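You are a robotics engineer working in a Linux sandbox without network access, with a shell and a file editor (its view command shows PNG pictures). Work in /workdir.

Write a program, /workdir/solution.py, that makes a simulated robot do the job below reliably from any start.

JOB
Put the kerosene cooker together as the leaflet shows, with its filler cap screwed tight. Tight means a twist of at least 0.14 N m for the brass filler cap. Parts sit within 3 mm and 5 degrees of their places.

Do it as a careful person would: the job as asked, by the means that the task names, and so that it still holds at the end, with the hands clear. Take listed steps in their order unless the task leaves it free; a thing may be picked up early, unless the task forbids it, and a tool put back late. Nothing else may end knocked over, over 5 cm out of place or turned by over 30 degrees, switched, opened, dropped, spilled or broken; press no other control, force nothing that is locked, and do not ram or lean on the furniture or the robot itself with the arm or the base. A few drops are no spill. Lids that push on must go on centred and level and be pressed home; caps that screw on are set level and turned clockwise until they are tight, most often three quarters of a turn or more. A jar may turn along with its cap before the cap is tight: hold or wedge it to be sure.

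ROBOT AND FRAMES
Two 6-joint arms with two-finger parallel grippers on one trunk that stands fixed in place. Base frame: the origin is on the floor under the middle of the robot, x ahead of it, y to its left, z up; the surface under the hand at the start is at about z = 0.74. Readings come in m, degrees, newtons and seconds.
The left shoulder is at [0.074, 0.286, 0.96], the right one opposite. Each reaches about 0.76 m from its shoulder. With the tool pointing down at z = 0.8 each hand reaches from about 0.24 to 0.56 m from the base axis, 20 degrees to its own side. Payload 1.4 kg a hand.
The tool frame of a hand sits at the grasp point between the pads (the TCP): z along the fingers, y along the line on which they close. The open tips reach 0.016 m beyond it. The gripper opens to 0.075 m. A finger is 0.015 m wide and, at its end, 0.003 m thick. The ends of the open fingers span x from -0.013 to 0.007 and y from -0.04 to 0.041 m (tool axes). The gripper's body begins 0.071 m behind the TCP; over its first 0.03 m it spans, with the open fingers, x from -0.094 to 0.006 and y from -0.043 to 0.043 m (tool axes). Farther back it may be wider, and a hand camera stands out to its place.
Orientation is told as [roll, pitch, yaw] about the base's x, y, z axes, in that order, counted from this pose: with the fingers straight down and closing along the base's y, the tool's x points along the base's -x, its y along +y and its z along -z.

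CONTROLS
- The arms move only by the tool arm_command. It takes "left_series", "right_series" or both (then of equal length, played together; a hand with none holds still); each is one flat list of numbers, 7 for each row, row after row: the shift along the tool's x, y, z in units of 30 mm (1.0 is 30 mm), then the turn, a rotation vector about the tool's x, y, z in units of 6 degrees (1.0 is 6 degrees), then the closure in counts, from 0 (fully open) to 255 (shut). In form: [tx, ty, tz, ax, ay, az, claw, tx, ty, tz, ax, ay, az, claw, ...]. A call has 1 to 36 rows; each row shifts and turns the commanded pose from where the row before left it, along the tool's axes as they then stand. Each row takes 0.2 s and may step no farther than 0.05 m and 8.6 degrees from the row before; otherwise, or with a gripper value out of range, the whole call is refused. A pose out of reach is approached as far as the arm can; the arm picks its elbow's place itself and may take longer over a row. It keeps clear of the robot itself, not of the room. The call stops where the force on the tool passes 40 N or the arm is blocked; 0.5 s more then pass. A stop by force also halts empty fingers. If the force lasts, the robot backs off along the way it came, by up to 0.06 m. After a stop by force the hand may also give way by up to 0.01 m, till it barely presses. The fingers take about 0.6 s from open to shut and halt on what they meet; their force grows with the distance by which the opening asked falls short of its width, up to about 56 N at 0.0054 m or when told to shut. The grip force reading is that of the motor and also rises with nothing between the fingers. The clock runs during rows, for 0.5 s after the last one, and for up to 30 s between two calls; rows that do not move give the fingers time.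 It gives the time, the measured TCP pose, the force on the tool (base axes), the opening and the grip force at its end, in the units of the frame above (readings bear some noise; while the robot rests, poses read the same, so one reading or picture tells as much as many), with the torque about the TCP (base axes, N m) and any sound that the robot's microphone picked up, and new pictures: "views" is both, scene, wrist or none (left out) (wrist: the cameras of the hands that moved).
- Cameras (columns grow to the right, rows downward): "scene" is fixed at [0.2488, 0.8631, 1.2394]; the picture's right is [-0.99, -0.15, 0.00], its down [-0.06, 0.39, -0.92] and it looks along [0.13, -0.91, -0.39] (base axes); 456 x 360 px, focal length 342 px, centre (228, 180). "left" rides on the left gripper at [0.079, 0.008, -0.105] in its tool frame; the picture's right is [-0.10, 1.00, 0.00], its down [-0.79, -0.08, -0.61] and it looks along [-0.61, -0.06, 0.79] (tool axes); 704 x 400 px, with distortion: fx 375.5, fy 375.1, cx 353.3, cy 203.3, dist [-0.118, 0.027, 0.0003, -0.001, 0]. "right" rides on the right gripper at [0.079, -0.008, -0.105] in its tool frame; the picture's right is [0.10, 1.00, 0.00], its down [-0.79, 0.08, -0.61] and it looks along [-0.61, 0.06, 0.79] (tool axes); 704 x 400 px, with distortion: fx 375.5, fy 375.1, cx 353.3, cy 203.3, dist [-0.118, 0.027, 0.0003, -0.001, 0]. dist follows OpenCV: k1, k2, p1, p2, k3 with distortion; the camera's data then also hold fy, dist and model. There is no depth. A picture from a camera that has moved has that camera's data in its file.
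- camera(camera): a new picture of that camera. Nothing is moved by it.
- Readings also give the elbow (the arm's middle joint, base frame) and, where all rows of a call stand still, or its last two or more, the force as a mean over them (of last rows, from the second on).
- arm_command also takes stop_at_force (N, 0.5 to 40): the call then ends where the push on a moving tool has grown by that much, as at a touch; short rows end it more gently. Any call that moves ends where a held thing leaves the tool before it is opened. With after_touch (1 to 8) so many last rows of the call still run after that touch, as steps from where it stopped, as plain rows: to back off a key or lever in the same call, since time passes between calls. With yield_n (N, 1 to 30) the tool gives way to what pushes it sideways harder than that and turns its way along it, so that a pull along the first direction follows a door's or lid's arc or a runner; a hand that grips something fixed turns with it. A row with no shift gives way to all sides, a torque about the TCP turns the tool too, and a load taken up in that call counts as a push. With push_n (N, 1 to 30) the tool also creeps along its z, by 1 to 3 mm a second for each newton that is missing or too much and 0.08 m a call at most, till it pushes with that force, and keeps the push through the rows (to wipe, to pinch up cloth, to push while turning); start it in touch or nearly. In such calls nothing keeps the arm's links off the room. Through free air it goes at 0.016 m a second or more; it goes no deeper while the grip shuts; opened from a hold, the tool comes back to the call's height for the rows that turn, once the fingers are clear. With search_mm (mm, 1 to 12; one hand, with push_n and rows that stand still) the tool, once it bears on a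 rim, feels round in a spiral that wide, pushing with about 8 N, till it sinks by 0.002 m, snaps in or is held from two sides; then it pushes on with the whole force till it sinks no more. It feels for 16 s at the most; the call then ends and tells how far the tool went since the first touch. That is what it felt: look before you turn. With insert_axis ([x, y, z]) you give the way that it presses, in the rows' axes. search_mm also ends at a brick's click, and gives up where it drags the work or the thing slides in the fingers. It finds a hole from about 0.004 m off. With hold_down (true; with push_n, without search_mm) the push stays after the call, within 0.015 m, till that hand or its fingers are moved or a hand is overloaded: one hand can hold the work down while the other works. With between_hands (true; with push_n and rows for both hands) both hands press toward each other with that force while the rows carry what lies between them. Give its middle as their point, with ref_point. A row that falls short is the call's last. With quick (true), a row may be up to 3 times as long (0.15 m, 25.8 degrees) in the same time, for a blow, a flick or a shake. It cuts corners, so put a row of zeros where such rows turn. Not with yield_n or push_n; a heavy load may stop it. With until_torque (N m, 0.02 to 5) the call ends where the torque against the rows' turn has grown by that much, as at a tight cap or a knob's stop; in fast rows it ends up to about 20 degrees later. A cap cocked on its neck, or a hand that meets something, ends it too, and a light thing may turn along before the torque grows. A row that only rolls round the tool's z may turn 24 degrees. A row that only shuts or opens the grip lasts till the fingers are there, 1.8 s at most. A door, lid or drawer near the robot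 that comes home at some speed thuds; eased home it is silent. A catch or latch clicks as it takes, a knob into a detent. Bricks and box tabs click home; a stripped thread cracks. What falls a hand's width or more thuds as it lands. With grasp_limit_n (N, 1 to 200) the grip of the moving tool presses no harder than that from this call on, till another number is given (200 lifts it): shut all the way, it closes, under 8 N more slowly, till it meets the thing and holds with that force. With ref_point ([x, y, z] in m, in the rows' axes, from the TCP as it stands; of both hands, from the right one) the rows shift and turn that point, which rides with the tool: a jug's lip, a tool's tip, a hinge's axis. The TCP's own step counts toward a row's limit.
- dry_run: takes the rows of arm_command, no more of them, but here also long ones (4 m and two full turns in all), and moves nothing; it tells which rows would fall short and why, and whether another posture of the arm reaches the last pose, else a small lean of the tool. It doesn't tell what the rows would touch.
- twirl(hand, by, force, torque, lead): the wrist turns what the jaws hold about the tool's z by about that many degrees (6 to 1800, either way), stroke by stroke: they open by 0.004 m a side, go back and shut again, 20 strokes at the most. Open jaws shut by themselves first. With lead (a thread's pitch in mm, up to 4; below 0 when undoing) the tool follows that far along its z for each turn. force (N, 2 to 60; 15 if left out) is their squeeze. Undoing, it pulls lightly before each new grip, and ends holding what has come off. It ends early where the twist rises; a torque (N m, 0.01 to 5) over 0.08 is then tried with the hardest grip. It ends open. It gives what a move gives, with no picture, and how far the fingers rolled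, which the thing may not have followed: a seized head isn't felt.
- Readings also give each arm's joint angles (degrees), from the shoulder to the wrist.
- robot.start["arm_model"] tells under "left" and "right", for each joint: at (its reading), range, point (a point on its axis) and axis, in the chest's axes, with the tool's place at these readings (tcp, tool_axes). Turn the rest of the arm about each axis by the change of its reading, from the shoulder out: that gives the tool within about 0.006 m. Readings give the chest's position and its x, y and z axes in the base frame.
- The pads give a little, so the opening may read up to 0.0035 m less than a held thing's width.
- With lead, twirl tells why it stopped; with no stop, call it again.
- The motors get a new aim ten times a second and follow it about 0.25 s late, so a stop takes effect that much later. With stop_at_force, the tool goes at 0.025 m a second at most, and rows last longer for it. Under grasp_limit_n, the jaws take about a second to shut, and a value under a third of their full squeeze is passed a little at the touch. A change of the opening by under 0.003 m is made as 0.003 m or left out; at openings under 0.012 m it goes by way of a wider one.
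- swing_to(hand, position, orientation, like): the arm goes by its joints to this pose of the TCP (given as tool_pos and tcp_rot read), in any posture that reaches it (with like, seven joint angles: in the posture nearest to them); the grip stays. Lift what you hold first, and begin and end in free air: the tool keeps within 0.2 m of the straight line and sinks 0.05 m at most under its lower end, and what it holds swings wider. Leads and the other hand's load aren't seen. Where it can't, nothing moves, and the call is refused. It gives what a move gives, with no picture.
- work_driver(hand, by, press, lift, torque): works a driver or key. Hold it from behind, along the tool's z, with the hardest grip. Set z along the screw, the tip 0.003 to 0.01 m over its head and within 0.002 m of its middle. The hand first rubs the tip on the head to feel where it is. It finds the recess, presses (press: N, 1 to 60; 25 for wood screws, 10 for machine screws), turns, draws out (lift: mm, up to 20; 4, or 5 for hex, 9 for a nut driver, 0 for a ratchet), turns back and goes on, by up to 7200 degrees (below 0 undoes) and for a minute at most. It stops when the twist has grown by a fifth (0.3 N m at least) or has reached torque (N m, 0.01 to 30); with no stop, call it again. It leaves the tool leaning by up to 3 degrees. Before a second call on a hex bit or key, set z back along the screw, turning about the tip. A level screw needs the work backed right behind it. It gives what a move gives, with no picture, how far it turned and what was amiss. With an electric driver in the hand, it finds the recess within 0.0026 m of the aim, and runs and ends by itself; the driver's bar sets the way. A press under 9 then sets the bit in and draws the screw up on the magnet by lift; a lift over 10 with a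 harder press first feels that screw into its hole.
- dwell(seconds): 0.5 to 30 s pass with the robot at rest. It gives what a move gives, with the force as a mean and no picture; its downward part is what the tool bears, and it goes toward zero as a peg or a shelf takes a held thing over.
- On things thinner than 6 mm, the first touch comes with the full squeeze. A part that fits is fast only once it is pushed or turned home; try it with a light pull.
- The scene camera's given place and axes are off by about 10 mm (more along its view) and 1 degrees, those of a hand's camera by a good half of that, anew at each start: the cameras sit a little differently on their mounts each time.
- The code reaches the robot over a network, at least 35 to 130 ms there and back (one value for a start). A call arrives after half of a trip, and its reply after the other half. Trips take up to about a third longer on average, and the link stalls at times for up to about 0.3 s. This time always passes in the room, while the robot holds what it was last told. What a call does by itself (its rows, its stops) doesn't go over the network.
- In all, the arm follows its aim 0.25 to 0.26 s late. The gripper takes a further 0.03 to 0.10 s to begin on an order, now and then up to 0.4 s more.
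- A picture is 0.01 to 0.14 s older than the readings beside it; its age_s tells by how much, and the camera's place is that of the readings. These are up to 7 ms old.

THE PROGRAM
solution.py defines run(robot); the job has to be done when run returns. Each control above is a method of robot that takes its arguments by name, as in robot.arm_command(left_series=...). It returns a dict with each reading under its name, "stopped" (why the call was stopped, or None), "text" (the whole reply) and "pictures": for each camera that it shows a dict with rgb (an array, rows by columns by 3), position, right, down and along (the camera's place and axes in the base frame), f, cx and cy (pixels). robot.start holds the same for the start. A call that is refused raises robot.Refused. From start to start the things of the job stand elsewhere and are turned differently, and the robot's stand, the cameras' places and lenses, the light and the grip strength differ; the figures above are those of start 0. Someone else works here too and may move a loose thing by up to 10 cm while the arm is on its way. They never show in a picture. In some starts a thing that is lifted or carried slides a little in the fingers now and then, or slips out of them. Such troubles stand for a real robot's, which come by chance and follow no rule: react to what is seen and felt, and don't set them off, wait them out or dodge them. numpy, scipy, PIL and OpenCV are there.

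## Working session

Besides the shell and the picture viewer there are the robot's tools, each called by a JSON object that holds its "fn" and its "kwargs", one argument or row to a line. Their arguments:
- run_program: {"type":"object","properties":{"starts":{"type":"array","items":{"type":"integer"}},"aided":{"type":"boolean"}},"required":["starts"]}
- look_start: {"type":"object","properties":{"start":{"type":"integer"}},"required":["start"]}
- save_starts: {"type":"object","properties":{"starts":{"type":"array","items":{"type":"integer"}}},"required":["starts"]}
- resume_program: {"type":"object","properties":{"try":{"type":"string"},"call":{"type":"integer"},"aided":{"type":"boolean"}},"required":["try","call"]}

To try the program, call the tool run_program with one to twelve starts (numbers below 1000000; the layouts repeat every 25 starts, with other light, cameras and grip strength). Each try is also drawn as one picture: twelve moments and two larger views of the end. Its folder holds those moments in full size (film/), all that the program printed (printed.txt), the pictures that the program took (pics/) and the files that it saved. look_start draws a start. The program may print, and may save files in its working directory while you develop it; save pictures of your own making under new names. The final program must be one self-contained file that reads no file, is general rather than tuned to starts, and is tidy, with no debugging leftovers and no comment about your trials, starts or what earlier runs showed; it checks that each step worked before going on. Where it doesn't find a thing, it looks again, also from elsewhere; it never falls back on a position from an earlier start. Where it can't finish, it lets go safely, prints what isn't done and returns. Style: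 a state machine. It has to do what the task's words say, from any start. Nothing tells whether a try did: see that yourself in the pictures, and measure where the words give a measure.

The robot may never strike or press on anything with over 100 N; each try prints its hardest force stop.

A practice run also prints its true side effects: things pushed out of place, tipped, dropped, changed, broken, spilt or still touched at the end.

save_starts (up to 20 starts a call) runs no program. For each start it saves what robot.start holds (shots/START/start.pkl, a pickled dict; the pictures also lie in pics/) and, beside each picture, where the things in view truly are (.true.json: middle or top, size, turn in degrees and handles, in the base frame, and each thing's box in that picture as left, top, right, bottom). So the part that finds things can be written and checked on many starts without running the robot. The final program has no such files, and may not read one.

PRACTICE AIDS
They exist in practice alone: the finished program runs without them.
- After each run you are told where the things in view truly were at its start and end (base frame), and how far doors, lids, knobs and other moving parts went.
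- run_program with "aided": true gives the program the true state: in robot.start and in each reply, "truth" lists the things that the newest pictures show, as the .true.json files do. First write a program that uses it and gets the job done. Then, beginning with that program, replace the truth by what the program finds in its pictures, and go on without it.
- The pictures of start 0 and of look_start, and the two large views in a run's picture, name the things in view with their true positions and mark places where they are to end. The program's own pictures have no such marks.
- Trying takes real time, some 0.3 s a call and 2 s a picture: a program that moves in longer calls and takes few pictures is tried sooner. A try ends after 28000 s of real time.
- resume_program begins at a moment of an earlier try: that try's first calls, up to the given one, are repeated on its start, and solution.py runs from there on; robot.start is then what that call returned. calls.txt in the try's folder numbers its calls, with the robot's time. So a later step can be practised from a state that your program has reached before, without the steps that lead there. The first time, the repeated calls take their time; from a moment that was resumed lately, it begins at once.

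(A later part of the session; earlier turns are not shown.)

```bash
cd /workdir && cat src/c_vision.py src/d_world.py
```

```text
# ---------------------------------------------------------------- pictures

DIRECTIONS = 12


def camera_pose(picture):
    axes = np.array([picture["right"], picture["down"], picture["along"]], float).T
    return pose(Rotation.from_matrix(axes).as_matrix(), picture["position"])


class Lens:
    def __init__(self, picture):
        self.focal = np.array([picture["f"], picture.get("fy", picture["f"])])
        self.centre = np.array([picture["cx"], picture["cy"]])
        self.distortion = np.array(picture.get("dist", np.zeros(5)), float)
        self.size = np.array(picture["rgb"].shape[1::-1])

    def project(self, points):
        depth = np.maximum(points[..., 2], MM)
        x, y = points[..., 0] / depth, points[..., 1] / depth
        k1, k2, p1, p2, k3 = self.distortion
        r = np.minimum(x * x + y * y, 4)
        gain = 1 + r * (k1 + r * (k2 + r * k3))
        bent = [x * gain + 2 * p1 * x * y + p2 * (r + 2 * x * x),
                y * gain + 2 * p2 * x * y + p1 * (r + 2 * y * y)]
        return np.stack(bent, -1) * self.focal + self.centre

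    def rays(self, pixels):
        matrix = np.array([[self.focal[0], 0, self.centre[0]], [0, self.focal[1], self.centre[1]],
                           [0, 0, 1]])
        flat = cv2.undistortPointsIter(np.asarray(pixels, float).reshape(-1, 1, 2), matrix,
                                       self.distortion, None, None, (3, 20, 1e-8)).reshape(-1, 2)
        return np.c_[flat, np.ones(len(flat))]


class Sight:
    """What a camera can see past the robot's own hands and arms."""

    def __init__(self, lens):
        self.lens = lens
        self.depth = np.full(lens.size[::-1], 9, np.float32)

    def cover(self, pieces, rim):
        """Marks convex pieces, given by points in the camera's frame, with a rim in pixels."""
        for points in sorted(pieces, key=lambda piece: -piece[:, 2].min()):
            if points[:, 2].max() > 0.02:
                points = np.maximum(points, (-9, -9, 0.012))
                hull = cv2.convexHull(np.round(self.lens.project(points)).astype(np.int32))
                cv2.fillConvexPoly(self.depth, hull, points[:, 2].min())
                cv2.polylines(self.depth, [hull], True, points[:, 2].min(), 2 * rim + 1)

    def place(self, pixels, border=3):
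        """Rows and columns of pixels, and whether they lie in the picture."""
        inside = ((pixels >= border) & (pixels < self.lens.size - border - 1)).all(-1)
        spot = np.where(inside[..., None], pixels + 0.5, 0).astype(int)
        return spot[..., 1], spot[..., 0], inside

    def shows(self, points, border=3):
        row, column, inside = self.place(self.lens.project(points), border)
        return inside & (points[..., 2] > 0.03) & (points[..., 2] < self.depth[row, column])


class Outline:
    """Samples along a thing's visible edges, in the thing's own frame."""

    def __init__(self, points, tangents):
        self.points, self.tangents = points, tangents

    def __len__(self):
        return len(self.points)

    def pick(self, which):
        return Outline(self.points[which], self.tangents[which])

    def thinned(self, count):
        return self.pick(np.linspace(0, len(self) - 1, min(count, len(self))).astype(int))

    def drawn(self, lens, frame):
        pixels = lens.project(carry(frame, self.points))
        return pixels, unit(lens.project(carry(frame, self.points + 1e-4 * self.tangents)) - pixels)


class View(Sight):
    """One picture, and the search for a model's edges in it."""

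    def __init__(self, picture, side, joints):
        super().__init__(Lens(picture))
        self.side, self.joints = side, joints
        self.colour = cv2.GaussianBlur(picture["rgb"].astype(np.float32), (0, 0), 0.6)
        self.maps = {}

    def sample(self, image, pixels):
        pixels = pixels.astype(np.float32)
        return cv2.remap(image, pixels[..., 0], pixels[..., 1], cv2.INTER_LINEAR,
                         borderMode=cv2.BORDER_REPLICATE)

    def outline(self, shape, frame, others=(), spacing=4):
        """The edges of a shape at a pose in the camera's frame, less what is hidden."""
        eye = inverse(frame)[:3, 3]
        step = max(spacing * length(eye - shape.middle) / self.lens.focal[0], MM)
        edges = Outline(*shape.edges(eye, step))
        edges = edges.pick(self.shows(carry(frame, edges.points)))
        for other, place in [(shape, frame), *others]:
            back = inverse(place)
            edges = edges.pick(~other.hides(carry(back @ frame, edges.points), back[:3, 3]))
        return edges

    def match(self, edges, frame, reach):
        """For each sample the nearest clear edge across it: its plane, distance and weight."""
        pixels, along = edges.drawn(self.lens, frame)
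        across = np.c_[-along[:, 1], along[:, 0]]
        steps = np.arange(-2 * reach - 2, 2 * reach + 3) / 2
        line = pixels[:, None] + steps[:, None] * across[:, None]
        colour = sum(self.sample(self.colour, line + k * along[:, None]) for k in (-1.5, 0, 1.5)) / 3
        slope = length(colour[:, 2:] - colour[:, :-2])
        before, here, after = slope[:, :-2], slope[:, 1:-1], slope[:, 2:]
        row, column, inside = self.place(line[:, 2:-2])
        free = inside & (self.depth[row, column] > carry(frame, edges.points)[:, 2:])
        contrast = here / (colour[:, 2:-2].mean(2) + 25) * ((here > before) & (here >= after) & free)
        steps = steps[2:-2]
        liked = np.minimum(contrast, 0.35) * np.exp(-0.5 * (steps / (0.6 * reach)) ** 2)
        best = np.arange(len(edges)), liked.argmax(1)
        bend = np.minimum(before[best] - 2 * here[best] + after[best], -1e-6)
        away = steps[best[1]] + np.clip(0.25 * (before[best] - after[best]) / bend, -0.25, 0.25)
        found = pixels + away[:, None] * across
        planes = np.cross(self.lens.rays(found), self.lens.rays(found + along))
        planes *= self.lens.focal[0] / length(planes[:, :2])[:, None]
        return planes, away, np.clip((contrast[best] - 0.025) / 0.1, 0, 1)

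    def edge_map(self, blur):
        """For each direction, how much an edge that runs that way stands out near each pixel."""
        if blur not in self.maps:
            scale = 32 * (cv2.GaussianBlur(self.colour.mean(2), (0, 0), 3) + 25)[..., None]
            dx, dy = (cv2.Scharr(self.colour, -1, *way) / scale for way in ((1, 0), (0, 1)))
            xx, xy, yy = (dx * dx).sum(2), (dx * dy).sum(2), (dy * dy).sum(2)
            slope = np.sqrt((xx + yy) / 2 + np.hypot((xx - yy) / 2, xy))
            bearing = np.arctan2(2 * xy, xx - yy) / 2
            grid = np.dstack(np.meshgrid(*map(np.arange, self.lens.size)))
            step = np.dstack([np.cos(bearing), np.sin(bearing)])
            crest = (slope >= self.sample(slope, grid + step)) & (slope > self.sample(slope, grid - step))
            free = self.depth > 0.15
            crest = crest * free * np.clip((slope - 0.02) / 0.06, 0, 1)
            layers = []
            for k in range(DIRECTIONS):
                layer = crest * np.maximum(np.cos(2 * (bearing - k * np.pi / DIRECTIONS)), 0) ** 4
                layer = np.minimum(cv2.GaussianBlur(layer, (0, 0), blur) * blur * 2.5, 1)
                layers.append((layer - cv2.blur(layer, (31, 31))) * free)
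            self.maps[blur] = np.array(layers, np.float16)
        return self.maps[blur]

    def support(self, pixels, along, blur):
        """How well the picture's edges bear out samples at these pixels (about 0 to 1 each)."""
        layer = np.round(np.arctan2(along[..., 0], -along[..., 1]) / np.pi * DIRECTIONS).astype(int)
        row, column, inside = self.place(pixels)
        return self.edge_map(blur)[layer % DIRECTIONS, row, column].astype(np.float32) * inside


def misfit(planes, points, frame):
    """Distances in pixels of points from their matched edges, and their slopes for a nudge."""
    seen = carry(frame, points)
    error = np.sum(planes * seen, 1) / seen[:, 2]
    slope = (planes - error[:, None] * UP) / seen[:, 2:] @ frame[:3, :3]
    return error, np.c_[slope, np.cross(points, slope)]


# ---------------------------------------------------------------- the estimate of the world

BOARD_TOP = 0.752
TABLE_TOP = 0.740
UNSEEN_TOP = 0.91
OFFSET, SAG, STAND, MOUNT, FLEX = (slice(6 * k, 6 * k + 6) for k in range(5))
FLEX_SPREAD = spread(0.5, 0.5, 0.5, 0.13, 0.13, 0.13)
ARM_MEAN = np.r_[np.zeros(6), np.array([0, 1.3, 0.5, 4.5, 4.5, 0]) * DEG,
                 spread(0, 0, 0, 0, -0.6, 0), np.zeros(12)]
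ARM_SPREAD = np.r_[np.array([0.8, 1, 1.2, 3, 2.2, 2.2]) * DEG,
                   np.array([0.01, 0.8, 1.2, 2, 2.5, 1]) * DEG,
                   spread(12, 3, 3, 0.4, 0.5, 0.2), spread(5, 5, 5.5, 0.4, 0.4, 0.4), FLEX_SPREAD]
SEEN = 0.3


class Fingers:
    """The edges of a hand's fingers at some opening, as its own camera sees them."""

    middle = np.zeros(3)

    def __init__(self, width):
        self.width = width

    def edges(self, eye, step):
        points, tangents = [], []
        for sign, line in itertools.product((1, -1), FINGER_EDGES):
            start, end = on_finger(line, sign, self.width)
            along = np.linspace(0.1, 0.9, int(length(end - start) / step) + 2)[:, None]
            points.append(start + along * (end - start))
            tangents.append(np.tile(unit(end - start), (len(along), 1)))
        return np.vstack(points), np.vstack(tangents)

    def hides(self, points, eye):
        return np.zeros(len(points), bool)


class Thing:
    """Something that the filter follows. It rides on its parent: None, a side or a thing."""

    def __init__(self, kind, block):
        self.kind, self.block, self.shape = kind, block, SHAPES.get(kind)
        self.parent = self.base = None


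class World:
    """A Kalman filter over the errors of both arms and the poses of all things."""

    def __init__(self, start):
        self.state, self.cover = np.zeros(0), np.zeros((0, 0))
        self.chance = np.random.default_rng(0)
        self.joints, self.width, self.things = {}, {}, []
        self.floor = UNSEEN_TOP
        self.arm = {side: self._grow(ARM_MEAN, ARM_SPREAD) for side in SIDES}
        self.fingers = {side: self._thing("fingers") for side in SIDES}
        self.lens = {side: Lens(start["pictures"][side]) for side in SIDES}
        self.mount = {side: inverse(read_pose(start, side)) @ camera_pose(start["pictures"][side])
                      for side in SIDES}
        self.note(start)
        for side in SIDES:
            self.put(self.fingers[side], self.tool(side), spread(0.4, 0.3, 0.4, 0.3, 0.3, 0.3), side)

    def _grow(self, mean, sigma):
        size = len(self.state)
        self.state, self.cover = np.r_[self.state, mean], np.pad(self.cover, (0, len(mean)))
        self.cover[size:, size:] = np.diag(sigma**2)
        return slice(size, len(self.state))

    def _thing(self, kind):
        return Thing(kind, self._grow(np.zeros(6), np.ones(6)))

    def add(self, kind):
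        self.things.append(self._thing(kind))
        return self.things[-1]

    def known(self):
        return [thing for thing in self.things if thing.base is not None]

    def note(self, reply):
        """Takes in new readings. An arm that has moved flexes in a new way."""
        for side in SIDES:
            joints = solve_joints(side, read_pose(reply, side))
            if np.isnan(joints).any():
                joints = np.delete(reply[side + "_joint angles"], 2) * DEG
                joints *= (-1, 1, 1, 1, 1, -1) if side == "left" else 1
            moved = abs(joints - self.joints.get(side, joints)).max()
            if moved > 0.1 * DEG:
                self.relax(side, np.exp(-0.03 - moved / 0.4))
            self.joints[side], self.width[side] = joints, reply[side + "_width"]

    def relax(self, side, kept):
        flex = np.arange(len(self.state))[self.arm[side]][FLEX]
        self.state[flex] *= kept
        self.cover[flex] *= kept
        self.cover[:, flex] *= kept
        self.cover[flex, flex] += (1 - kept**2) * FLEX_SPREAD**2

    def put(self, thing, frame, sigma, parent=None):
        """Starts a thing's estimate anew."""
        thing.parent, thing.base = parent, inverse(self.frame_of(parent)) @ frame
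        self.state[thing.block] = self.cover[thing.block] = self.cover[:, thing.block] = 0
        self.doubt(thing, sigma)

    def doubt(self, thing, sigma):
        self.cover[thing.block, thing.block] += np.diag(sigma**2)

    # Where things are, and how that changes with the state.

    def tool(self, side, joints=None):
        """The true pose of the tool at these readings of the joints."""
        errors = self.state[self.arm[side]]
        joints = (self.joints[side] if joints is None else joints) + errors[OFFSET]
        joints = joints + errors[SAG] * levers(side, joints)
        return self._stand(side) @ chain(side, joints)[0] @ nudge(errors[FLEX])

    def _stand(self, side):
        shoulder = pose(at=SHOULDER[side])
        return shoulder @ nudge(self.state[self.arm[side]][STAND]) @ inverse(shoulder)

    def joints_for(self, side, tool):
        errors = self.state[self.arm[side]]
        joints = solve_joints(side, inverse(self._stand(side)) @ tool @ inverse(nudge(errors[FLEX])))
        return joints - errors[SAG] * levers(side, joints) - errors[OFFSET]

    def eye(self, side):
        """The camera in the tool's frame."""
        return self.mount[side] @ nudge(self.state[self.arm[side]][MOUNT])

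    def camera(self, side, joints=None):
        return self.tool(side, joints) @ self.eye(side)

    def frame_of(self, what):
        if what is None:
            return np.eye(4)
        if what in SIDES:
            return self.tool(what)
        return self.frame_of(what.parent) @ what.base @ nudge(self.state[what.block])

    def _motion(self, what):
        """Twists in the base frame for each entry of the state."""
        if isinstance(what, Thing):
            twists = self._motion(what.parent)
            twists[:, what.block] = adjoint(self.frame_of(what))
            return twists
        twists = np.zeros((6, len(self.state)))
        if what is not None:
            own = twists[:, self.arm[what]]
            joints = self.joints[what] + self.state[self.arm[what]][OFFSET]
            own[:, OFFSET] = jacobian(what, joints)
            own[:, SAG] = own[:, OFFSET] * levers(what, joints)
            own[:, STAND], own[:, FLEX] = adjoint(pose(at=SHOULDER[what])), adjoint(self.tool(what))
        return twists

    def _in_view(self, view, thing):
        """A thing's pose in a view, and its nudge for each entry of the state."""
        camera, frame = self.camera(view.side), self.frame_of(thing)
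        eye = self._motion(view.side)
        eye[:, self.arm[view.side]][:, MOUNT] = adjoint(camera)
        return inverse(camera) @ frame, adjoint(inverse(frame)) @ (self._motion(thing) - eye)

    def unsure(self, thing, other, point):
        """The standard deviation of a point of one thing, seen from another."""
        twists = self._motion(thing) - self._motion(other)
        slope = twists[:3] - skew(carry(self.frame_of(thing), point)) @ twists[3:]
        return np.sqrt(np.linalg.eigvalsh(slope @ self.cover @ slope.T)[-1])

    # Pictures.

    def cover_hand(self, sight, side, back, rim=4, width=None):
        width = self.width[side] if width is None else width
        pieces = [on_finger(piece, sign, width) for piece in FINGER_PIECES for sign in (1, -1)]
        sight.cover([carry(back, piece) for piece in pieces + [PALM]], rim)

    def cover_robot(self, view):
        other = SIDES[view.side == "left"]
        back = inverse(self.camera(view.side))
        balls = np.vstack([link_balls(chain(other, self.joints[other])[1]),
                           np.c_[carry(self.tool(other), HAND_BALLS[-7:, :3]), HAND_BALLS[-7:, 3]]])
        view.cover([carry(back, ball[:3]) + 0.8 * ball[3] * BOX_SIGNS for ball in balls], 2)
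        self.cover_hand(view, other, back @ self.tool(other), 3)
        self.cover_hand(view, view.side, inverse(self.eye(view.side)))

    def outline(self, view, thing, frame=None):
        back = inverse(self.camera(view.side, view.joints))
        frame = back @ (self.frame_of(thing) if frame is None else frame)
        others = [] if thing.kind == "fingers" else [
            (other.shape, back @ self.frame_of(other)) for other in self.known() if other is not thing]
        return view.outline(thing.shape, frame, [pair for pair in others
                                                 if may_hide(*pair, thing.shape, frame)])

    def _smear(self, view, outlines):
        """Pixels and directions of samples, and the main ways in which they may be off."""
        root = np.linalg.cholesky(self.cover + 1e-14 * np.eye(len(self.cover)))
        pixels, along, moves = [], [], []
        for thing, edges in outlines.items():
            frame, slope = self._in_view(view, thing)
            here, way = edges.drawn(view.lens, frame)
            steps = [view.lens.project(carry(frame @ nudge(1e-5 * e), edges.points)) for e in np.eye(6)]
            moves.append(np.moveaxis(np.array(steps) - here, 0, -1) / 1e-5 @ (slope @ root))
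            pixels.append(here)
            along.append(way)
        pixels, along, moves = map(np.concatenate, (pixels, along, moves))
        across = along[:, :1] * moves[:, 1] - along[:, 1:] * moves[:, 0]
        squares, ways = np.linalg.eigh(across.T @ across / len(across))
        ways, sizes = ways[:, :-7:-1], np.sqrt(abs(squares[:-7:-1]))
        return pixels, along, moves @ ways, root @ ways, sizes

    def _guesses(self, view, outlines):
        """Changes of the state that bring outlines roughly on to the picture's edges."""
        total = sum(map(len, outlines.values()))
        few = {thing: edges.thinned(max(16, 220 * len(edges) // total)) for thing, edges in outlines.items()}
        pixels, along, moves, steps, sizes = self._smear(view, few)
        if sizes[0] < 1.3:
            return [0]
        tried, grain = np.zeros((1, 6)), 1.25
        for blur, count, kept in ((4, 2500, 40), (2, 1600, 16), (2, 800, 3)):
            tried = np.repeat(tried, count // len(tried), 0)
            tried += self.chance.normal(size=tried.shape) * grain * (sizes > 0.5)
            placed = pixels + np.einsum("nij,kj->kni", moves, tried)
            score = view.support(placed, along, blur).mean(1) - 0.002 * np.sum(tried**2, 1)
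            best, order = [], np.argsort(-score)
            while len(order) and len(best) < kept:
                best.append(tried[order[0]])
                order = order[length((tried[order] - best[-1]) * sizes) > blur]
            tried, grain = np.array(best), np.minimum(blur / np.maximum(sizes, 1e-6), 0.7)
        return list(tried @ steps.T)

    def _refine(self, view, things, prior, reaches):
        """Iterated update from the present state; gives the new covariance."""
        for reach in reaches:
            if reach in (reaches[0], 3):
                outlines = {thing: self.outline(view, thing) for thing in things}
            matches = {thing: view.match(edges, self._in_view(view, thing)[0], reach)
                       for thing, edges in outlines.items() if len(edges)}
            for _ in range(2):
                weight, pull = np.zeros_like(self.cover), np.zeros_like(self.state)
                for thing, (planes, _, trust) in matches.items():
                    frame, slope = self._in_view(view, thing)
                    error, rate = misfit(planes, outlines[thing].points, frame)
                    blur = 0.4**2 + (0.25 * MM * view.lens.focal[0] / length(frame[:3, 3])) ** 2
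                    trust = trust / (1 + (error / (0.3 * reach)) ** 2) / blur
                    trust *= min(0.5, 50 / len(trust))
                    weight += slope.T @ (rate.T * trust @ rate) @ slope
                    pull += slope.T @ (rate.T @ (trust * error))
                cover = np.linalg.solve(np.eye(len(pull)) + self.cover @ weight, self.cover)
                self.state = prior + cover @ (weight @ (self.state - prior) - pull)
        return (cover + cover.T) / 2, outlines

    def _fit(self, view, outlines):
        """Updates the estimate with a group of things; gives each one's score."""
        prior, results = self.state.copy(), []
        for guess in self._guesses(view, outlines):
            self.state = prior + guess
            cover, fitted = self._refine(view, list(outlines), prior, (5, 3, 2))
            marks = {thing: view.support(*edges.drawn(view.lens, self._in_view(view, thing)[0]), 1)
                     for thing, edges in fitted.items()}
            scores = {thing: mark.sum() / max(len(mark), 0.7 * len(outlines[thing]))
                      for thing, mark in marks.items()}
            change = self.state - prior
            surprise = change @ np.linalg.solve(self.cover + 1e-14 * np.eye(len(prior)), change)
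            merit = np.average(list(scores.values()), weights=list(map(len, outlines.values())))
            results.append((merit - 0.002 * surprise, self.state, cover, scores, surprise))
        _, state, cover, scores, surprise = max(results, key=lambda result: result[0])
        good = {thing: edges for thing, edges in outlines.items() if scores[thing] >= SEEN}
        self.state = prior
        if len(good) == len(outlines) and surprise < 60:
            self.state, self.cover = state, cover
            return scores
        scores = dict.fromkeys(scores, 0.0) | {t: s for t, s in scores.items() if s < SEEN}
        if len(good) == len(outlines) > 1:
            for thing in sorted(good, key=lambda thing: -len(good[thing])):
                scores |= self._fit(view, {thing: good[thing]})
        elif 0 < len(good) < len(outlines):
            scores |= self._fit(view, good)
        return scores

    def fit_fingers(self, view):
        """Finds where the camera sits on its hand, from the open fingers in a bare view."""
        fingers = self.fingers[view.side]
        fingers.shape = Fingers(self.width[view.side])
        return self._fit(view, {fingers: self.outline(view, fingers)})[fingers] >= SEEN

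    def observe(self, view, things=None):
        """Updates the estimate from a view. Gives a score for each thing that should show."""
        before = self.state.copy(), self.cover.copy()
        scores = self._observe(view, self.known() if things is None else list(things))
        fixed = [thing for thing in scores if thing.kind in ("tank", "board")]
        if fixed and max(scores[thing] for thing in fixed) < 0.4:
            first = self.state, self.cover
            self.state, self.cover = before
            flex = np.arange(len(self.state))[self.arm[view.side]][FLEX]
            self.cover[flex, flex] += (5 * FLEX_SPREAD) ** 2
            again = self._observe(view, list(scores))
            if sum(again.values()) > 1.2 * sum(scores.values()):
                scores = again
            else:
                self.state, self.cover = first
        for thing in self.known():
            thing.base = thing.base @ nudge(self.state[thing.block])
            self.state[thing.block] = 0
        return scores

    def _observe(self, view, waiting):
        """Fits things in groups, those first whose place in the picture is best known."""
        scores = {}
        while True:
            outlines = {thing: self.outline(view, thing) for thing in waiting}
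            outlines = {thing: edges for thing, edges in outlines.items() if len(edges) >= 14}
            if not outlines:
                return scores
            smear = {thing: self._smear(view, {thing: edges.thinned(24)})[-1][0]
                     for thing, edges in outlines.items()}
            limit = max(1.5, 1.4 * min(smear.values()))
            scores |= self._fit(view, {t: edges for t, edges in outlines.items() if smear[t] <= limit})
            waiting = [thing for thing in outlines if thing not in scores]


def read_pose(reply, side):
    rot = Rotation.from_euler("xyz", reply[side + "_tcp_rot"], degrees=True).as_matrix()
    return pose(rot @ DOWN, reply[side + "_tool_pos"])


def may_hide(shape, frame, other, other_frame):
    """Whether one shape might stand before another; both poses are in a camera's frame."""
    a, b = carry(frame, shape.middle), carry(other_frame, other.middle)
    sizes = np.array([shape.reach / length(a), other.reach / length(b)])
    return (length(a) - shape.reach < length(b) + other.reach
            and (sizes.max() >= 1 or angle_between(a, b) < np.arcsin(sizes).sum()))
```

```bash
cd /workdir && cat src/e_arm.py src/f_plan.py
```

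```text
# ---------------------------------------------------------------- room to move, and moving

STICKING = np.array([0.3, 0.85, -0.8, 0.55, 0.55, 0.45]) * DEG
FADING = np.array([-1.5, -1.5, 1.25, 1.25, -1, -1, 0.8, 0.8, -0.6, -0.6, 0.35, 0.35, 0])
STIFFNESS = np.array([80, 80, 80, 10, 10, 10.0])
JOINT_COST = np.array([0.4, 0.35, 0.3, 0.2, 0.2, 0.12])


def other_side(side):
    return SIDES[side == "left"]


def in_reach(side, joints, margin=0.0):
    """Whether joints keep within their ranges, with the camera clear of the shoulder."""
    camera = carry(chain(side, joints)[0], CAMERA_AT)
    return (((joints > JOINT_LOW + margin) & (joints < JOINT_HIGH - margin)).all(-1)
            & (length((camera - SHOULDER[side])[..., :2]) > 0.125) & (camera[..., 0] > 0.12))


class Room:
    """Measures how far one arm, with what it holds, stays from everything else."""

    def __init__(self, world, side, width=None, load=None, skip=(), alone=False):
        self.world, self.side = world, side
        self.balls = hand_balls(world.width[side] if width is None else width)
        held = [thing for thing in world.known() if thing.parent == side]
        loads = [(thing.shape, thing.base) for thing in held if thing not in skip]
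        for shape, frame in loads + ([load] if load else []):
            self.balls = np.vstack([self.balls, np.c_[carry(frame, shape.balls[:, :3]), shape.balls[:, 3]]])
        self.things = [(thing.shape, inverse(world.frame_of(thing))) for thing in world.known()
                       if thing not in held and thing not in skip]
        other = other_side(side)
        self.other = np.vstack([link_balls(chain(other, world.joints[other])[1]),
                                np.c_[carry(world.tool(other), HAND_BALLS[:, :3]), HAND_BALLS[:, 3]],
                                np.c_[carry(world.tool(other), [(0, 0, 0), (-0.02, 0, -0.04)]),
                                      np.array([0.02, 0.045]) + world.width[other] / 2]])
        if alone:
            self.other = np.array([[*SHOULDER[other], 0.06]])
        boards = [world.frame_of(thing) for thing in world.known() if thing.kind == "board"]
        self.back = boards[0][:2, 3] + (0.2, -0.1) if boards else np.array([0.6, -0.2])

    def from_things(self, points, radius):
        gap = points[..., 2] - self.world.floor - radius
        for shape, back in self.things:
            local = carry(back, points)
            near = length(local - shape.middle) < shape.reach + radius + 0.04
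            if near.any():
                gap[near] = np.minimum(gap[near], shape.distance(local[near]) - radius[near])
        return gap

    def clearance(self, joints):
        """The least gap at each of a stack of joint readings; negative out of reach."""
        reached = in_reach(self.side, joints)
        gaps = np.full(len(joints), -1.0)
        if not reached.any():
            return gaps
        joints = joints[reached]
        links = link_balls(chain(self.side, joints)[1])
        hand = carry(self.world.tool(self.side, joints), self.balls[:, :3])
        points = np.concatenate([hand, links[..., :3]], 1)
        radius = np.broadcast_to(np.r_[self.balls[:, 3], links[0, :, 3]], points.shape[:2])
        x, y, z = np.moveaxis(points, -1, 0)
        behind = np.maximum(self.back[0] + 0.45 * (z - TABLE_TOP) - x, self.back[1] - y) - radius
        trunk = np.maximum(x - 0.16, z - 0.9) - radius
        gap = np.minimum(self.from_things(points, radius), np.minimum(behind + 0.02, trunk)).min(1)
        apart = length(points[:, ::3, None] - self.other[:, :3]) - self.other[:, 3] - radius[:, ::3, None]
        gaps[reached] = np.minimum(gap, apart.min((1, 2)) - 0.015)
        return gaps

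    def route(self, goal, margin=0.02):
        """Joint readings to pass through on a clear way to a goal."""
        world, side = self.world, self.side
        ends = np.array([world.joints[side], goal])
        tools = world.tool(side, ends)
        allowed = np.minimum(self.clearance(ends) - 3 * MM, margin)
        nodes = [ends]
        for tool in tools:
            out = unit((tool[:3, 3] - SHOULDER[side]) * (1, 1, 0))
            raised = [pose(turn(np.cross(out, UP), pitch) @ tool[:3, :3], tool[:3, 3] + up * UP - back * out)
                      for up in (0.03, 0.07, 0.12, 0.18) for back, pitch in
                      ((0, 0), (0.06, 0), (0.13, 0), (0, 15 * DEG), (0.06, 30 * DEG))]
            nodes.append(world.joints_for(side, np.array(raised)))
        mixes = ends[0] + world.chance.random((80, 1)) * (ends[1] - ends[0])
        nodes.append(mixes + world.chance.normal((0, -0.25, 0, -0.2, 0, 0), 0.3, mixes.shape))
        nodes = np.vstack(nodes)

        def clear(joints):
            away = length(world.tool(side, joints)[:, None, :3, 3] - tools[:, :3, 3])
            away = np.maximum(away, 0.1 * abs(joints[:, None] - ends).max(-1))
            return self.clearance(joints) >= np.minimum((allowed + 0.25 * away).min(1), margin)

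        nodes = nodes[clear(nodes) | (np.arange(len(nodes)) < 2)]
        cost = length((nodes[:, None] - nodes) * JOINT_COST) + 0.02
        checked = set()
        while True:
            before = dijkstra(cost, indices=1, return_predecessors=True)[1]
            if before[0] < 0:
                raise Trouble(f"no clear way for the {side} arm")
            way = [0]
            while way[-1] != 1:
                way.append(before[way[-1]])
            for a, b in zip(way, way[1:]):
                if (a, b) not in checked:
                    checked.add((a, b))
                    if not clear(np.linspace(nodes[a], nodes[b], int(cost[a, b] / 0.012) + 2)[1:-1]).all():
                        cost[a, b] = cost[b, a] = np.inf
                        break
            else:
                return nodes[way[1:]]


class Arm:
    """Drives one arm to true poses, against the sticking of its joints."""

    def __init__(self, robot, world, side):
        self.robot, self.world, self.side = robot, world, side
        self.claw, self.reply = 0, robot.start
        self.resync()

    @property
    def joints(self):
        return self.world.joints[self.side]

    @property
    def tool(self):
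        return self.world.tool(self.side)

    @property
    def width(self):
        return self.world.width[self.side]

    def resync(self):
        self.aim = self.joints.copy()

    def note(self, reply):
        self.reply = reply
        self.world.note(reply)

    def play(self, path, **options):
        """Sends the arm through joint angles, one row each. False if it was held up."""
        path = np.vstack([self.aim, path])
        tools = chain(self.side, path)[0]
        rows = []
        for step in inverse(tools[:-1]) @ tools[1:]:
            twist = twist_of(step)
            count = int(max(length(twist[:3]) / 0.048, length(twist[3:]) / (8.4 * DEG))) + 1
            for k in range(count):
                along = twist[:3] @ rotation(twist[3:] * k / count)
                rows.append([*along / count / 0.03, *twist[3:] / count / (6 * DEG), self.claw])
        for first in range(0, len(rows), 36):
            series = [float(value) for row in rows[first:first + 36] for value in row]
            self.note(self.robot.arm_command(**{self.side + "_series": series}, **options))
            if self.reply["stopped"]:
                self.resync()
                return False
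        self.aim = path[-1]
        return True

    def glide(self, goal, pace=1.0):
        """Rows for an eased move in joint space."""
        far = length((goal - self.aim) * JOINT_COST)
        count = int(max(far / 0.03, abs(goal - self.aim).max() / (6 * DEG)) / pace) + 2
        along = np.arange(1, count + 1)[:, None] / count
        return self.aim + (along - 0.1 * np.sin(2 * np.pi * along)) * (goal - self.aim)

    def travel(self, goal, margin=0.02):
        """Goes to joint readings by a clear way."""
        laden = any(thing.parent == self.side for thing in self.world.known())
        for _ in range(3):
            for node in Room(self.world, self.side).route(goal, margin):
                if not self.play(self.glide(node, 0.7 if laden else 1)) or self.behind() > 4 * DEG:
                    self.resync()
                    break
            else:
                return
            margin += 0.01
        raise Trouble(f"the {self.side} arm is held up")

    def behind(self):
        return abs(self.aim - self.joints).max()

    def solve(self, tool):
        joints = self.world.joints_for(self.side, tool)
        if np.isnan(joints).any():
            raise Trouble(f"out of the {self.side} arm's reach")
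        return joints

    def settle(self, tool, within=0.8 * MM, point=(0, 0, 0)):
        """Brings the tool to a pose in free air. A fading tremble frees the joints."""
        for _ in range(3):
            goal = self.solve(tool)
            self.play(np.vstack([self.glide(goal, 0.5), goal + FADING[:, None] * STICKING]))
            self.resync()
            if length(carry(self.tool, point) - carry(tool, point)) < within:
                break

    def creep(self, tool, push=(0, 0, 0), speed=0.008, linger=4):
        """Moves straight to a pose, trembling so that the joints keep up, and pushes there."""
        start = self.world.tool(self.side, self.aim)
        step = twist_of(inverse(start) @ tool)
        count = int(max(length(step[:3]), 0.1 * length(step[3:])) / (0.2 * speed)) + 1
        along = np.minimum(np.arange(1, count + linger + 1) / count, 1)
        path = self.solve(np.array([start @ nudge(part * step) for part in along]))
        load = jacobian(self.side, path[-1]).T @ np.r_[push, np.cross(tool[:3, 3], push)] / STIFFNESS
        path += np.clip((np.arange(len(path)) - count + 1) / max(linger / 2, 1), 0, 1)[:, None] * load
        tremble = np.where(np.arange(len(path)) % 4 < 2, 0.95, -0.95)
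        return self.play(np.vstack([path + tremble[:, None] * STICKING,
                                    path[-1] + FADING[6:, None] * STICKING]))

    def set_width(self, width):
        self.claw = int(np.clip(255 * (1 - width / OPEN), 0, 255))
        self.play(self.aim[None])

    def grip(self):
        self.claw = 255
        self.play(np.tile(self.aim, (4, 1)))

    def rest(self):
        self.play(self.aim[None])

    def photo(self):
        picture = self.robot.camera(camera=self.side)["pictures"][self.side]
        self.world.joints[self.side] = self.solve_reading(picture)
        return View(picture, self.side, self.joints.copy())

    def solve_reading(self, picture):
        joints = solve_joints(self.side, camera_pose(picture) @ inverse(self.world.mount[self.side]))
        return self.joints if np.isnan(joints).any() else joints


# ---------------------------------------------------------------- choosing views and grasps

PAD = np.array([-2.5, 0, 8]) * MM
PITCHES = np.array([-10, 0, 10, 20, 28, 36, 44, 52, 60]) * DEG
ANY_WAY = np.arange(24) * 15 * DEG
FOUR_WAYS = np.arange(4) * 90 * DEG


class Hold:
    """How a kind of part is pinched and let down (mm, from its foot).

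    radius, bearings: where round its axis; tip: how low the fingers reach; thick: what lies between
    them; opening: the opening to come and go with; lift: how far it goes down into its seat.
    """

    def __init__(self, radius, tip, thick, opening, lift, bearings=(0,), ways=ANY_WAY):
        self.radius, self.tip, self.thick = radius * MM, tip * MM, thick * MM
        self.opening, self.lift = opening * MM, lift * MM
        self.bearings, self.ways = np.array(bearings) * DEG, ways

    def grasp(self, pitch, bearing=0.0, hand=1):
        """The tool's pose in the part's frame."""
        below = max(8.5 * (np.cos(pitch) + np.sin(pitch)), 5.4 * np.cos(pitch) - 5.1 * np.sin(pitch))
        pads = pose(leaning(hand * np.pi / 2, pitch), (self.radius, 0, self.tip + below * MM))
        return spin(bearing) @ pads @ pose(at=-PAD)

    def grasps(self, pitches=PITCHES):
        hands = (1, -1) if self.radius else (1,)
        return [(self.grasp(pitch, bearing, hand), pitch)
                for pitch, bearing, hand in itertools.product(pitches, self.bearings, hands)]


HOLDS = {
    "cap": Hold(0, 3.5, 27, 44, 6),
    "burner": Hold(0, 56, 13.4, 32, 10),
    "inner sleeve": Hold(0, 62.5, 13.4, 32, 36),
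    "outer sleeve": Hold(37.2, 62, 2, 15, 36),
    "jacket": Hold(48.4, 76, 2, 15, 36),
    "leg": Hold(0, 112, 12.6, 28, 14),
    "support": Hold(73.3, 2.5, 27.4, 42, 13, (45,), FOUR_WAYS),
}


def strain(joints):
    """A cost for postures with a stretched elbow or a wrist near its ends."""
    q = np.moveaxis(joints / DEG, -1, 0)
    return ((np.maximum(60 - q[2], 0) / 22) ** 2 + (np.maximum(abs(q[3]) - 70, 0) / 15) ** 2
            + ((q[4] - 90) / 45) ** 2 + (q[5] / 90) ** 2 + (np.maximum(abs(q[5]) - 95, 0) / 12) ** 2)


def posture_costs(room, tools, heights, ample=6 * MM):
    """Cost of moving straight up and down through each of some tool poses; inf if that can't be."""
    stack = np.array([shift(z=height) @ tools for height in heights])
    joints = room.world.joints_for(room.side, stack)
    costs = np.full(len(tools), np.inf)
    fine = in_reach(room.side, joints, 2 * DEG).all(0)
    if fine.any():
        joints = joints[:, fine]
        gaps = room.clearance(joints.reshape(-1, 6)).reshape(len(heights), -1)
        tight = (np.maximum(1 - gaps / ample, 0) ** 2).mean(0) + np.maximum(1 - gaps[-1] / 0.015, 0) / 3
        costs[fine] = np.where(gaps.min(0) > 0.3 * MM, strain(joints).max(0) + 6 * tight, np.inf)
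    return costs


def best_way(room, frame, grasp, ways, heights):
    """The cheapest turn of a part about its axis for a grasp: (cost, turned pose of the part)."""
    frames = frame @ spin(ways)
    costs = posture_costs(room, frames @ grasp, heights)
    return costs.min(), frames[costs.argmin()]


def view_marks(world, thing):
    """Points round a thing that a picture of it should show."""
    shape = thing.shape
    picked = np.linspace(0, len(shape.balls) - 1, 24).astype(int)
    return carry(world.frame_of(thing), shape.balls[picked, :3])


def viewpoint(world, side, marks, distance=0.24, elevation=45 * DEG, across=(), ignore=()):
    """Joint readings from which a camera sees marks well, and not along the bearings in across."""
    chance, count, middle = world.chance, 2500, marks.mean(0)
    bearing, rise = chance.uniform(-np.pi, np.pi, count), chance.uniform(8 * DEG, 80 * DEG, count)
    far = distance * np.exp(chance.uniform(-0.25, 0.7, count))
    ray = np.c_[np.cos(rise) * np.cos(bearing), np.cos(rise) * np.sin(bearing), -np.sin(rise)]
    rot = (turn(UP, bearing) @ turn((0, -1, 0), np.pi / 2 - rise) @ turn(UP, chance.normal(0, 0.35, count))
           @ turn((1, 0, 0), chance.normal(0, 0.25, count)) @ turn((0, 1, 0), chance.uniform(0.3, 0.6, count))
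           @ DOWN)
    joints = world.joints_for(side, pose(rot, middle - far[:, None] * ray - rot @ world.eye(side)[:3, 3]))
    cost = (3 * np.log(far / distance) ** 2 + ((rise - elevation) / 0.6) ** 2 + 0.25 * strain(joints)
            + 0.7 * length((joints - world.joints[side]) * JOINT_COST)
            + sum(2.5 * np.cos(bearing - other) ** 2 for other in across))
    order = [k for k in np.argsort(cost) if np.isfinite(cost[k])]
    order = np.array(order, int)[in_reach(side, joints[order], 3 * DEG)][:150]
    room = Room(world, side)
    order = order[room.clearance(joints[order]) > 0.022][:60]
    if not len(order):
        raise Trouble(f"no place for the {side} camera")
    sight = Sight(world.lens[side])
    world.cover_hand(sight, side, inverse(world.eye(side)), 8)
    screens = [(thing.shape, inverse(world.frame_of(thing))) for thing in world.known()
               if thing not in ignore and thing.parent != side]
    for k in order:
        camera = world.camera(side, joints[k])
        eye = camera[:3, 3]
        seen = sight.shows(carry(inverse(camera), marks), 15)
        for shape, back in screens:
            seen &= ~shape.hides(carry(back, marks), carry(back, eye))
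        way, balls = unit(marks - eye), room.other[:, :3] - eye
        nearest = np.clip(way @ balls.T, 0, length(marks - eye)[:, None] - 0.03)
        seen &= (length(nearest[..., None] * way[:, None] - balls) > room.other[:, 3]).all(1)
        cost[k] += 8 * (1 - seen.mean())
    return joints[order[cost[order].argmin()]]
```

```bash
cd /workdir && cat src/g_job.py tools/hook.py tools/x1.py tools/fake.py tools/dv.py
```

```text
# ---------------------------------------------------------------- the job

# Poses of the left tool (place; heading, pitch, roll); the right one's are their mirror images.
HOME = ((0.27, 0.44, 1.0), (25, 15, 0))
SURVEY = [((0.36, 0.11, 1.02), (-25, 14, 0)), ((0.42, 0.2, 0.99), (-65, 22, 0)),
          ((0.33, 0.04, 0.99), (15, 16, 0)), ((0.27, 0.2, 0.99), (-12, 0, 0)),
          ((0.4, 0.3, 1.04), (4, 18, 0)), ((0.28, 0.39, 0.99), (0, 2, 0))]
ON_LEVEL = spread(8, 8, 0.3, 0.2, 0.2, 0)
IN_HAND = spread(1, 1, 1, 1.2, 1.2, 1.2)


def mirrored(side, place, angles):
    sign = 1 if side == "left" else -1
    heading, pitch, roll = np.array(angles) * DEG
    return pose(leaning(sign * heading, pitch, sign * roll), np.array(place) * (1, sign, 1))


class Crew:
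    """The two arms and the estimate that they share."""

    def __init__(self, robot):
        self.robot, self.world = robot, World(robot.start)
        self.arms = {side: Arm(robot, self.world, side) for side in SIDES}
        self.mounted = {side: self.world.fit_fingers(View(robot.start["pictures"][side], side,
                                                          self.world.joints[side])) for side in SIDES}

    def park(self, side):
        arm = self.arms[side]
        goal = solve_joints(side, mirrored(side, *HOME))
        if abs(goal - arm.joints).max() > 5 * DEG:
            arm.travel(goal)

    def snap(self, side):
        """Takes a picture and updates the estimate; gives the view and the things' scores."""
        view = self.arms[side].photo()
        self.world.cover_robot(view)
        return view, self.world.observe(view)

    def look(self, side, marks, **wishes):
        arm = self.arms[side]
        arm.travel(viewpoint(self.world, side, marks, **wishes))
        arm.rest()
        return self.snap(side)

    def plan_grasp(self, thing, seat, sides=SIDES, pitches=PITCHES, liked=20 * DEG):
        """The best arm and grasp to take a part to a seat: (cost, side, tool pose, grasp)."""
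        world, hold, options = self.world, HOLDS[thing.kind], []
        rise = thing.shape.height - hold.tip + 0.015
        for side in sides:
            here = Room(world, side, hold.opening, alone=True)
            there = Room(world, side, hold.opening, skip=[thing], alone=True)
            for grasp, pitch in hold.grasps(pitches):
                taking, frame = best_way(here, world.frame_of(thing), grasp, hold.ways, (0, 0.012, rise))
                if np.isfinite(taking):
                    giving, _ = best_way(there, seat, grasp, hold.ways, (0, 0.012, hold.lift + 0.012))
                    options.append((taking + giving + ((pitch - liked) / (25 * DEG)) ** 2, side,
                                    frame, grasp))
        return min(options, key=lambda option: option[0], default=(np.inf,))

    def pick(self, thing, side, frame, grasp):
        world, arm, hold = self.world, self.arms[side], HOLDS[thing.kind]
        local = inverse(world.frame_of(thing)) @ frame @ grasp
        rise = thing.shape.height - hold.tip

        def target(height):
            return shift(z=height) @ world.frame_of(thing) @ local

        arm.set_width(hold.opening)
        arm.travel(arm.solve(target(rise + 0.015)))
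        arm.settle(target(rise + 0.012), 2 * MM)
        self.snap(side)
        arm.settle(target(rise + 0.004), 1.2 * MM)
        arm.creep(target(0), speed=0.012)
        self.snap(side)
        arm.grip()
        world.put(thing, target(0) @ inverse(local), IN_HAND, side)
        arm.creep(shift(z=0.025) @ arm.tool, speed=0.015)
        arm.resync()
        self.snap(side)

    def hover(self, thing, seat_of, watch):
        world, side, hold = self.world, thing.parent, HOLDS[thing.kind]
        arm, other = self.arms[side], other_side(side)
        room = Room(world, side, hold.opening, skip=[thing], alone=True)
        cost, frame = best_way(room, seat_of(), inverse(thing.base), hold.ways, (0, 0.012, hold.lift + 0.012))
        if not np.isfinite(cost):
            raise Trouble("no way to seat it")
        way = inverse(seat_of()) @ frame

        def target(height):
            return shift(z=height) @ seat_of() @ way @ inverse(thing.base)

        arm.travel(arm.solve(target(hold.lift + 0.012)))
        arm.settle(target(hold.lift + 0.008), 2 * MM)
        world.doubt(thing, IN_HAND)
        self.snap(side)
        along = world.camera(side)[:3, 2]
        marks = np.vstack([view_marks(world, thing), carry(seat_of(), watch)])
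        self.look(other, marks, distance=0.2, elevation=30 * DEG, across=[np.arctan2(along[1], along[0])],
                  ignore=[thing])
        return target

# ======== development harness
import pickle, time as _time, traceback
np.set_printoptions(precision=1,suppress=True,linewidth=200)
PICS=[];TRUTH={};_U=spread(1,1,1,1,1,1)
def kind_of(name):
    for k in('inner sleeve','outer sleeve','tank','burner','jacket','leg','support','cap','board'):
        if k in name: return k
def tframe(t):
    k=kind_of(t['name']);return k,pose(turn(UP,t['yaw']*DEG),[*t['centre'][:2],.752 if k=='board' else t['foot_top_z'][0]])
class Spy:
    def __init__(s,r): s.r=r;s.start=r.start;s.n=0;s.truth=r.start.get('truth');s.last=r.start;s.pic=None
    def __getattr__(s,name):
        def call(**k):
            r=getattr(s.r,name)(**k);s.n+=1
            if name=='camera': s.truth=r.get('truth');s.pic=r['pictures'][k['camera']]
            elif 'clock' in r:
                s.last=r
                if r.get('stopped'): print('  STOP',s.n,r['stopped'])
                snd=[l for l in r['text'].split('\n') if 'sound' in l.lower() or 'heard' in l.lower()]
                if snd: print('  SOUND',s.n,snd)
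            return r
        return call
def terr(c,thing):
    """estimate less truth, both relative to the tank"""
    w=c.world;T=[t for t in c.robot.truth or [] if kind_of(t['name'])==thing.kind]
    for t in c.robot.truth or []:
        if kind_of(t['name'])=='tank': TRUTH['tank']=tframe(t)[1]
    tank=[t for t in w.known() if t.kind=='tank']
    if not T or not tank or 'tank' not in TRUTH or thing.base is None: return ''
    F=inverse(w.frame_of(tank[0]))@w.frame_of(thing);m=carry(F,(0,0,thing.shape.height/2))
    t=min(T,key=lambda t:length(carry(inverse(TRUTH['tank']),t['centre'])-m));tm=carry(inverse(TRUTH['tank']),t['centre'])
    return f"{thing.kind}: true {tm*1e3} tilt {t['tilt']} z {t['foot_top_z']} | err {(m-tm)*1e3} est tilt {angle_between(F[:3,2],UP)/DEG:.1f}"
_snap=Crew.snap
def snap(c,side,*a,**k):
    w=c.world;H=w.tool(side);pre=(w.state.copy(),w.cover.astype(np.float32),[(t.kind,t.base,t.parent if not isinstance(t.parent,Thing) else w.things.index(t.parent)) for t in w.things])
    view,sc=_snap(c,side,*a,**k)
    PICS.append(dict(side=side,pic=c.robot.pic,truth=c.robot.truth,joints=dict(w.joints),width=dict(w.width),pre=pre,call=c.robot.n,cam=w.camera(side),frames=[(t.kind,w.frame_of(t)) for t in w.known()]))
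    f=getattr(c,'focus',None)
    print(f' pic{len(PICS)-1} c{c.robot.n} {side[0]}',twist_of(inverse(H)@w.tool(side))/_U,' '.join('%s%.0f'%(t.kind[:3],100*s) for t,s in sc.items()),terr(c,f) if f else '')
    return view,sc
Crew.snap=snap
def say(c,side,what,target=None):
    a=c.arms[side];r=a.reply
    print(f'{what} c{c.robot.n} t{r["clock"]} {side[0]} w{a.width*1e3:.1f} F{r[side+"_contact_force"]} q{a.joints/DEG}','' if target is None else f'off {(a.tool[:3,3]-target[:3,3])*1e3} {twist_of(a.tool@inverse(target))[3:]/DEG}')
def save(c): pickle.dump(dict(start={k:v for k,v in c.robot.start.items()},pics=PICS),open('log.pkl','wb'))
def seed_truth(c):
    P={}
    for t in c.robot.start['truth']:
        k=kind_of(t['name'])
        if k:
            th=c.world.add(k);c.world.put(th,tframe(t)[1],spread(.5,.5,.2,.1,.1,.5));P.setdefault(k,[]).append(th)
            if k=='tank': TRUTH['tank']=tframe(t)[1]
    return P
def dev_survey(c,poses=SURVEY):
    for side in SIDES: c.arms[side].claw=255;c.park(side)
    for side in SIDES:
        for s in poses:
            c.arms[side].travel(solve_joints(side,mirrored(side,*s)));c.arms[side].rest();c.snap(side)
        c.park(side)
    c.world.floor=TABLE_TOP
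def run(robot):
    c=Crew(Spy(robot))
    try: experiment(c)
    except Exception: traceback.print_exc(file=__import__('sys').stdout)
    finally: save(c)
def ringpts(r,z): return np.array([(r*np.cos(a),r*np.sin(a),z) for a in np.arange(12)*np.pi/6])*MM
def do(c,thing,seat_of,watch,push=3,sides=SIDES,**k):
    w=c.world;c.focus=thing;hold=HOLDS[thing.kind]
    cost,side,frame,grasp=c.plan_grasp(thing,seat_of(),sides,**k);arm=c.arms[side];o=other_side(side)
    print('=====',thing.kind,side,round(cost,1),'pitch',angle_between(grasp[:3,2],-UP)/DEG)
    c.park(o);c.pick(thing,side,frame,grasp);say(c,side,'picked')
    target=c.hover(thing,seat_of,watch)
    for i in range(2):
        arm.settle(target(hold.lift+.005));say(c,side,'hover',target(hold.lift+.005));c.snap(side);c.snap(o)
    arm.settle(target(hold.lift+.003));say(c,side,'hover',target(hold.lift+.003))
    arm.creep(target(0));say(c,side,'down',target(0))
    w.doubt(thing,IN_HAND);c.snap(o)
    arm.creep(target(0),push=(0,0,-push));say(c,side,'push',target(0))
    w.doubt(thing,IN_HAND);c.snap(o)
    return side,arm,o
def letgo(c,thing,tank):
    w=c.world;side=thing.parent;arm=c.arms[side];hold=HOLDS[thing.kind]
    arm.play(arm.joints[None]+FADING[6:,None]*STICKING*.7);F=w.frame_of(thing)
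    arm.set_width(hold.opening);w.put(thing,F,spread(2,2,3,1,1,0 if len(hold.ways)>4 else 2),tank);say(c,side,'open')
    arm.creep(shift(z=thing.shape.height-hold.tip+.012)@arm.tool,speed=.02);arm.resync();c.snap(other_side(side));c.snap(side)
def experiment(c):
    P=seed_truth(c);w=c.world;dev_survey(c);tank=P['tank'][0]
    for k,z,watch in(('burner',55,ringpts(43,10)),('inner sleeve',97.3,ringpts(30,9)),('outer sleeve',97.3,ringpts(44,9)),('jacket',97.3,ringpts(50,1))):
        t=P[k][0];side,arm,o=do(c,t,lambda:w.frame_of(tank)@shift(z=z*MM),watch);letgo(c,t,tank)
    for leg,(x,y,_) in zip(P['leg'],SOCKETS):
        side,arm,o=do(c,leg,lambda:w.frame_of(tank)@shift(x*MM,y*MM,57*MM),ringpts(9,15));letgo(c,leg,tank)
    t=P['support'][0];side,arm,o=do(c,t,lambda:w.frame_of(tank)@shift(z=.191),np.array([(x,y,14) for x,y,_ in SOCKETS]*3)*MM);letgo(c,t,tank)
    for side in SIDES: c.park(side)
"""kinematic stand-in for the robot, to catch plain bugs before a real try"""
import sys,pickle,json,time;sys.path.insert(0,'/workdir')
import numpy as np, solution as S
from scipy.spatial.transform import Rotation
class Fake:
    def __init__(s,st):
        s.start=pickle.load(open(f'/workdir/shots/{st}/start.pkl','rb'));T={}
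        for c in['scene','left','right']:
            for t in json.load(open(f'/workdir/shots/{st}/pics/000_{c}.true.json'))['things']: T[t['name'],tuple(t['centre'])]=t
        s.start['truth']=list(T.values());s.T={k:S.read_pose(s.start,k) for k in S.SIDES};s.w={k:.075 for k in S.SIDES};s.t=0
        s.M={k:S.inverse(s.T[k])@S.camera_pose(s.start['pictures'][k]) for k in S.SIDES}
    def reply(s):
        r=dict(s.start,clock=round(s.t,1),text='',stopped=None)
        for k in S.SIDES: r[k+'_tool_pos']=s.T[k][:3,3];r[k+'_tcp_rot']=Rotation.from_matrix(s.T[k][:3,:3]@S.DOWN).as_euler('xyz',degrees=True);r[k+'_width']=s.w[k]
        return r
    def arm_command(s,**k):
        for side in S.SIDES:
            for r in np.reshape(k.get(side+'_series',[]),(-1,7)):
                assert np.linalg.norm(r[:3])*.03<=.05 and np.linalg.norm(r[3:6])*6<=8.6
                s.T[side]=s.T[side]@S.nudge(np.r_[r[:3]*.03,r[3:6]*6*S.DEG]);s.w[side]=.075*(1-r[6]/255);s.t+=.2
        s.t+=.5;return s.reply()
    def camera(s,camera):
        C=s.T[camera]@s.M[camera];p=dict(s.start['pictures'][camera],position=C[:3,3],right=C[:3,0],down=C[:3,1],along=C[:3,2]);p['rgb']=p['rgb']*0+100
        return dict(pictures={camera:p},truth=s.start['truth'])
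if __name__=='__main__':
    S.World.observe=lambda *a,**k:{};S.save=lambda c:0
    for st in sys.argv[1:]: t=time.time();S.run(Fake(int(st)));print('cpu',time.time()-t)
import sys,pickle,json,time;sys.path.insert(0,'/workdir')
from lib import *
np.set_printoptions(precision=2,suppress=True,linewidth=200)
def montage(ims,cols,name):
    h=max(i.shape[0] for i in ims);w=max(i.shape[1] for i in ims)
    ims=[cv2.copyMakeBorder(i,0,h-i.shape[0],0,w-i.shape[1],0) for i in ims]
    while len(ims)%cols: ims.append(np.zeros_like(ims[0]))
    cv2.imwrite(name,np.vstack([np.hstack(ims[i:i+cols]) for i in range(0,len(ims),cols)]))
def overlay(w,view,things=None,scale=1,text='',mask=True):
    im=(255*(view.colour[...,::-1].clip(0,255)/255.)**.8).astype(np.uint8)
    if mask:
        e=cv2.Canny((view.depth<5).astype(np.uint8)*255,50,100)>0;im[e]=(255,128,0)
    im=cv2.resize(im,None,fx=scale,fy=scale,interpolation=cv2.INTER_CUBIC)
    for t in things or w.known():
        e=w.outline(view,t)
        if not len(e): continue
        F=inverse(w.camera(view.side,view.joints))@w.frame_of(t);uv,_=e.drawn(view.lens,F);_,off,ww=view.match(e,F,3)
        for u,o,k in zip(uv,off,ww): cv2.circle(im,(int(((u[0]+.5)*scale-.5)*8),int(((u[1]+.5)*scale-.5)*8)),6,(0,255,0) if k>0 and abs(o)<1 else (255,0,255),-1,cv2.LINE_AA,3)
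    im=im[::-1,::-1].copy();cv2.putText(im,text,(3,14),0,.45,(0,255,255),1);return im
def kind_of(name):
    for k in('inner sleeve','outer sleeve','tank','burner','jacket','leg','support','cap','board'):
        if k in name: return k
def true_scene(start):
    out={}
    for c in['scene','left','right']:
        for t in json.load(open(f'/workdir/shots/{start}/pics/000_{c}.true.json'))['things']:
            k=kind_of(t['name'])
            if k: out[k,tuple(t['centre'])]=(k,pose(turn(UP,t['yaw']*DEG),[*t['centre'][:2],.752 if k=='board' else t['foot_top_z'][0]]))
    return list(out.values())
```

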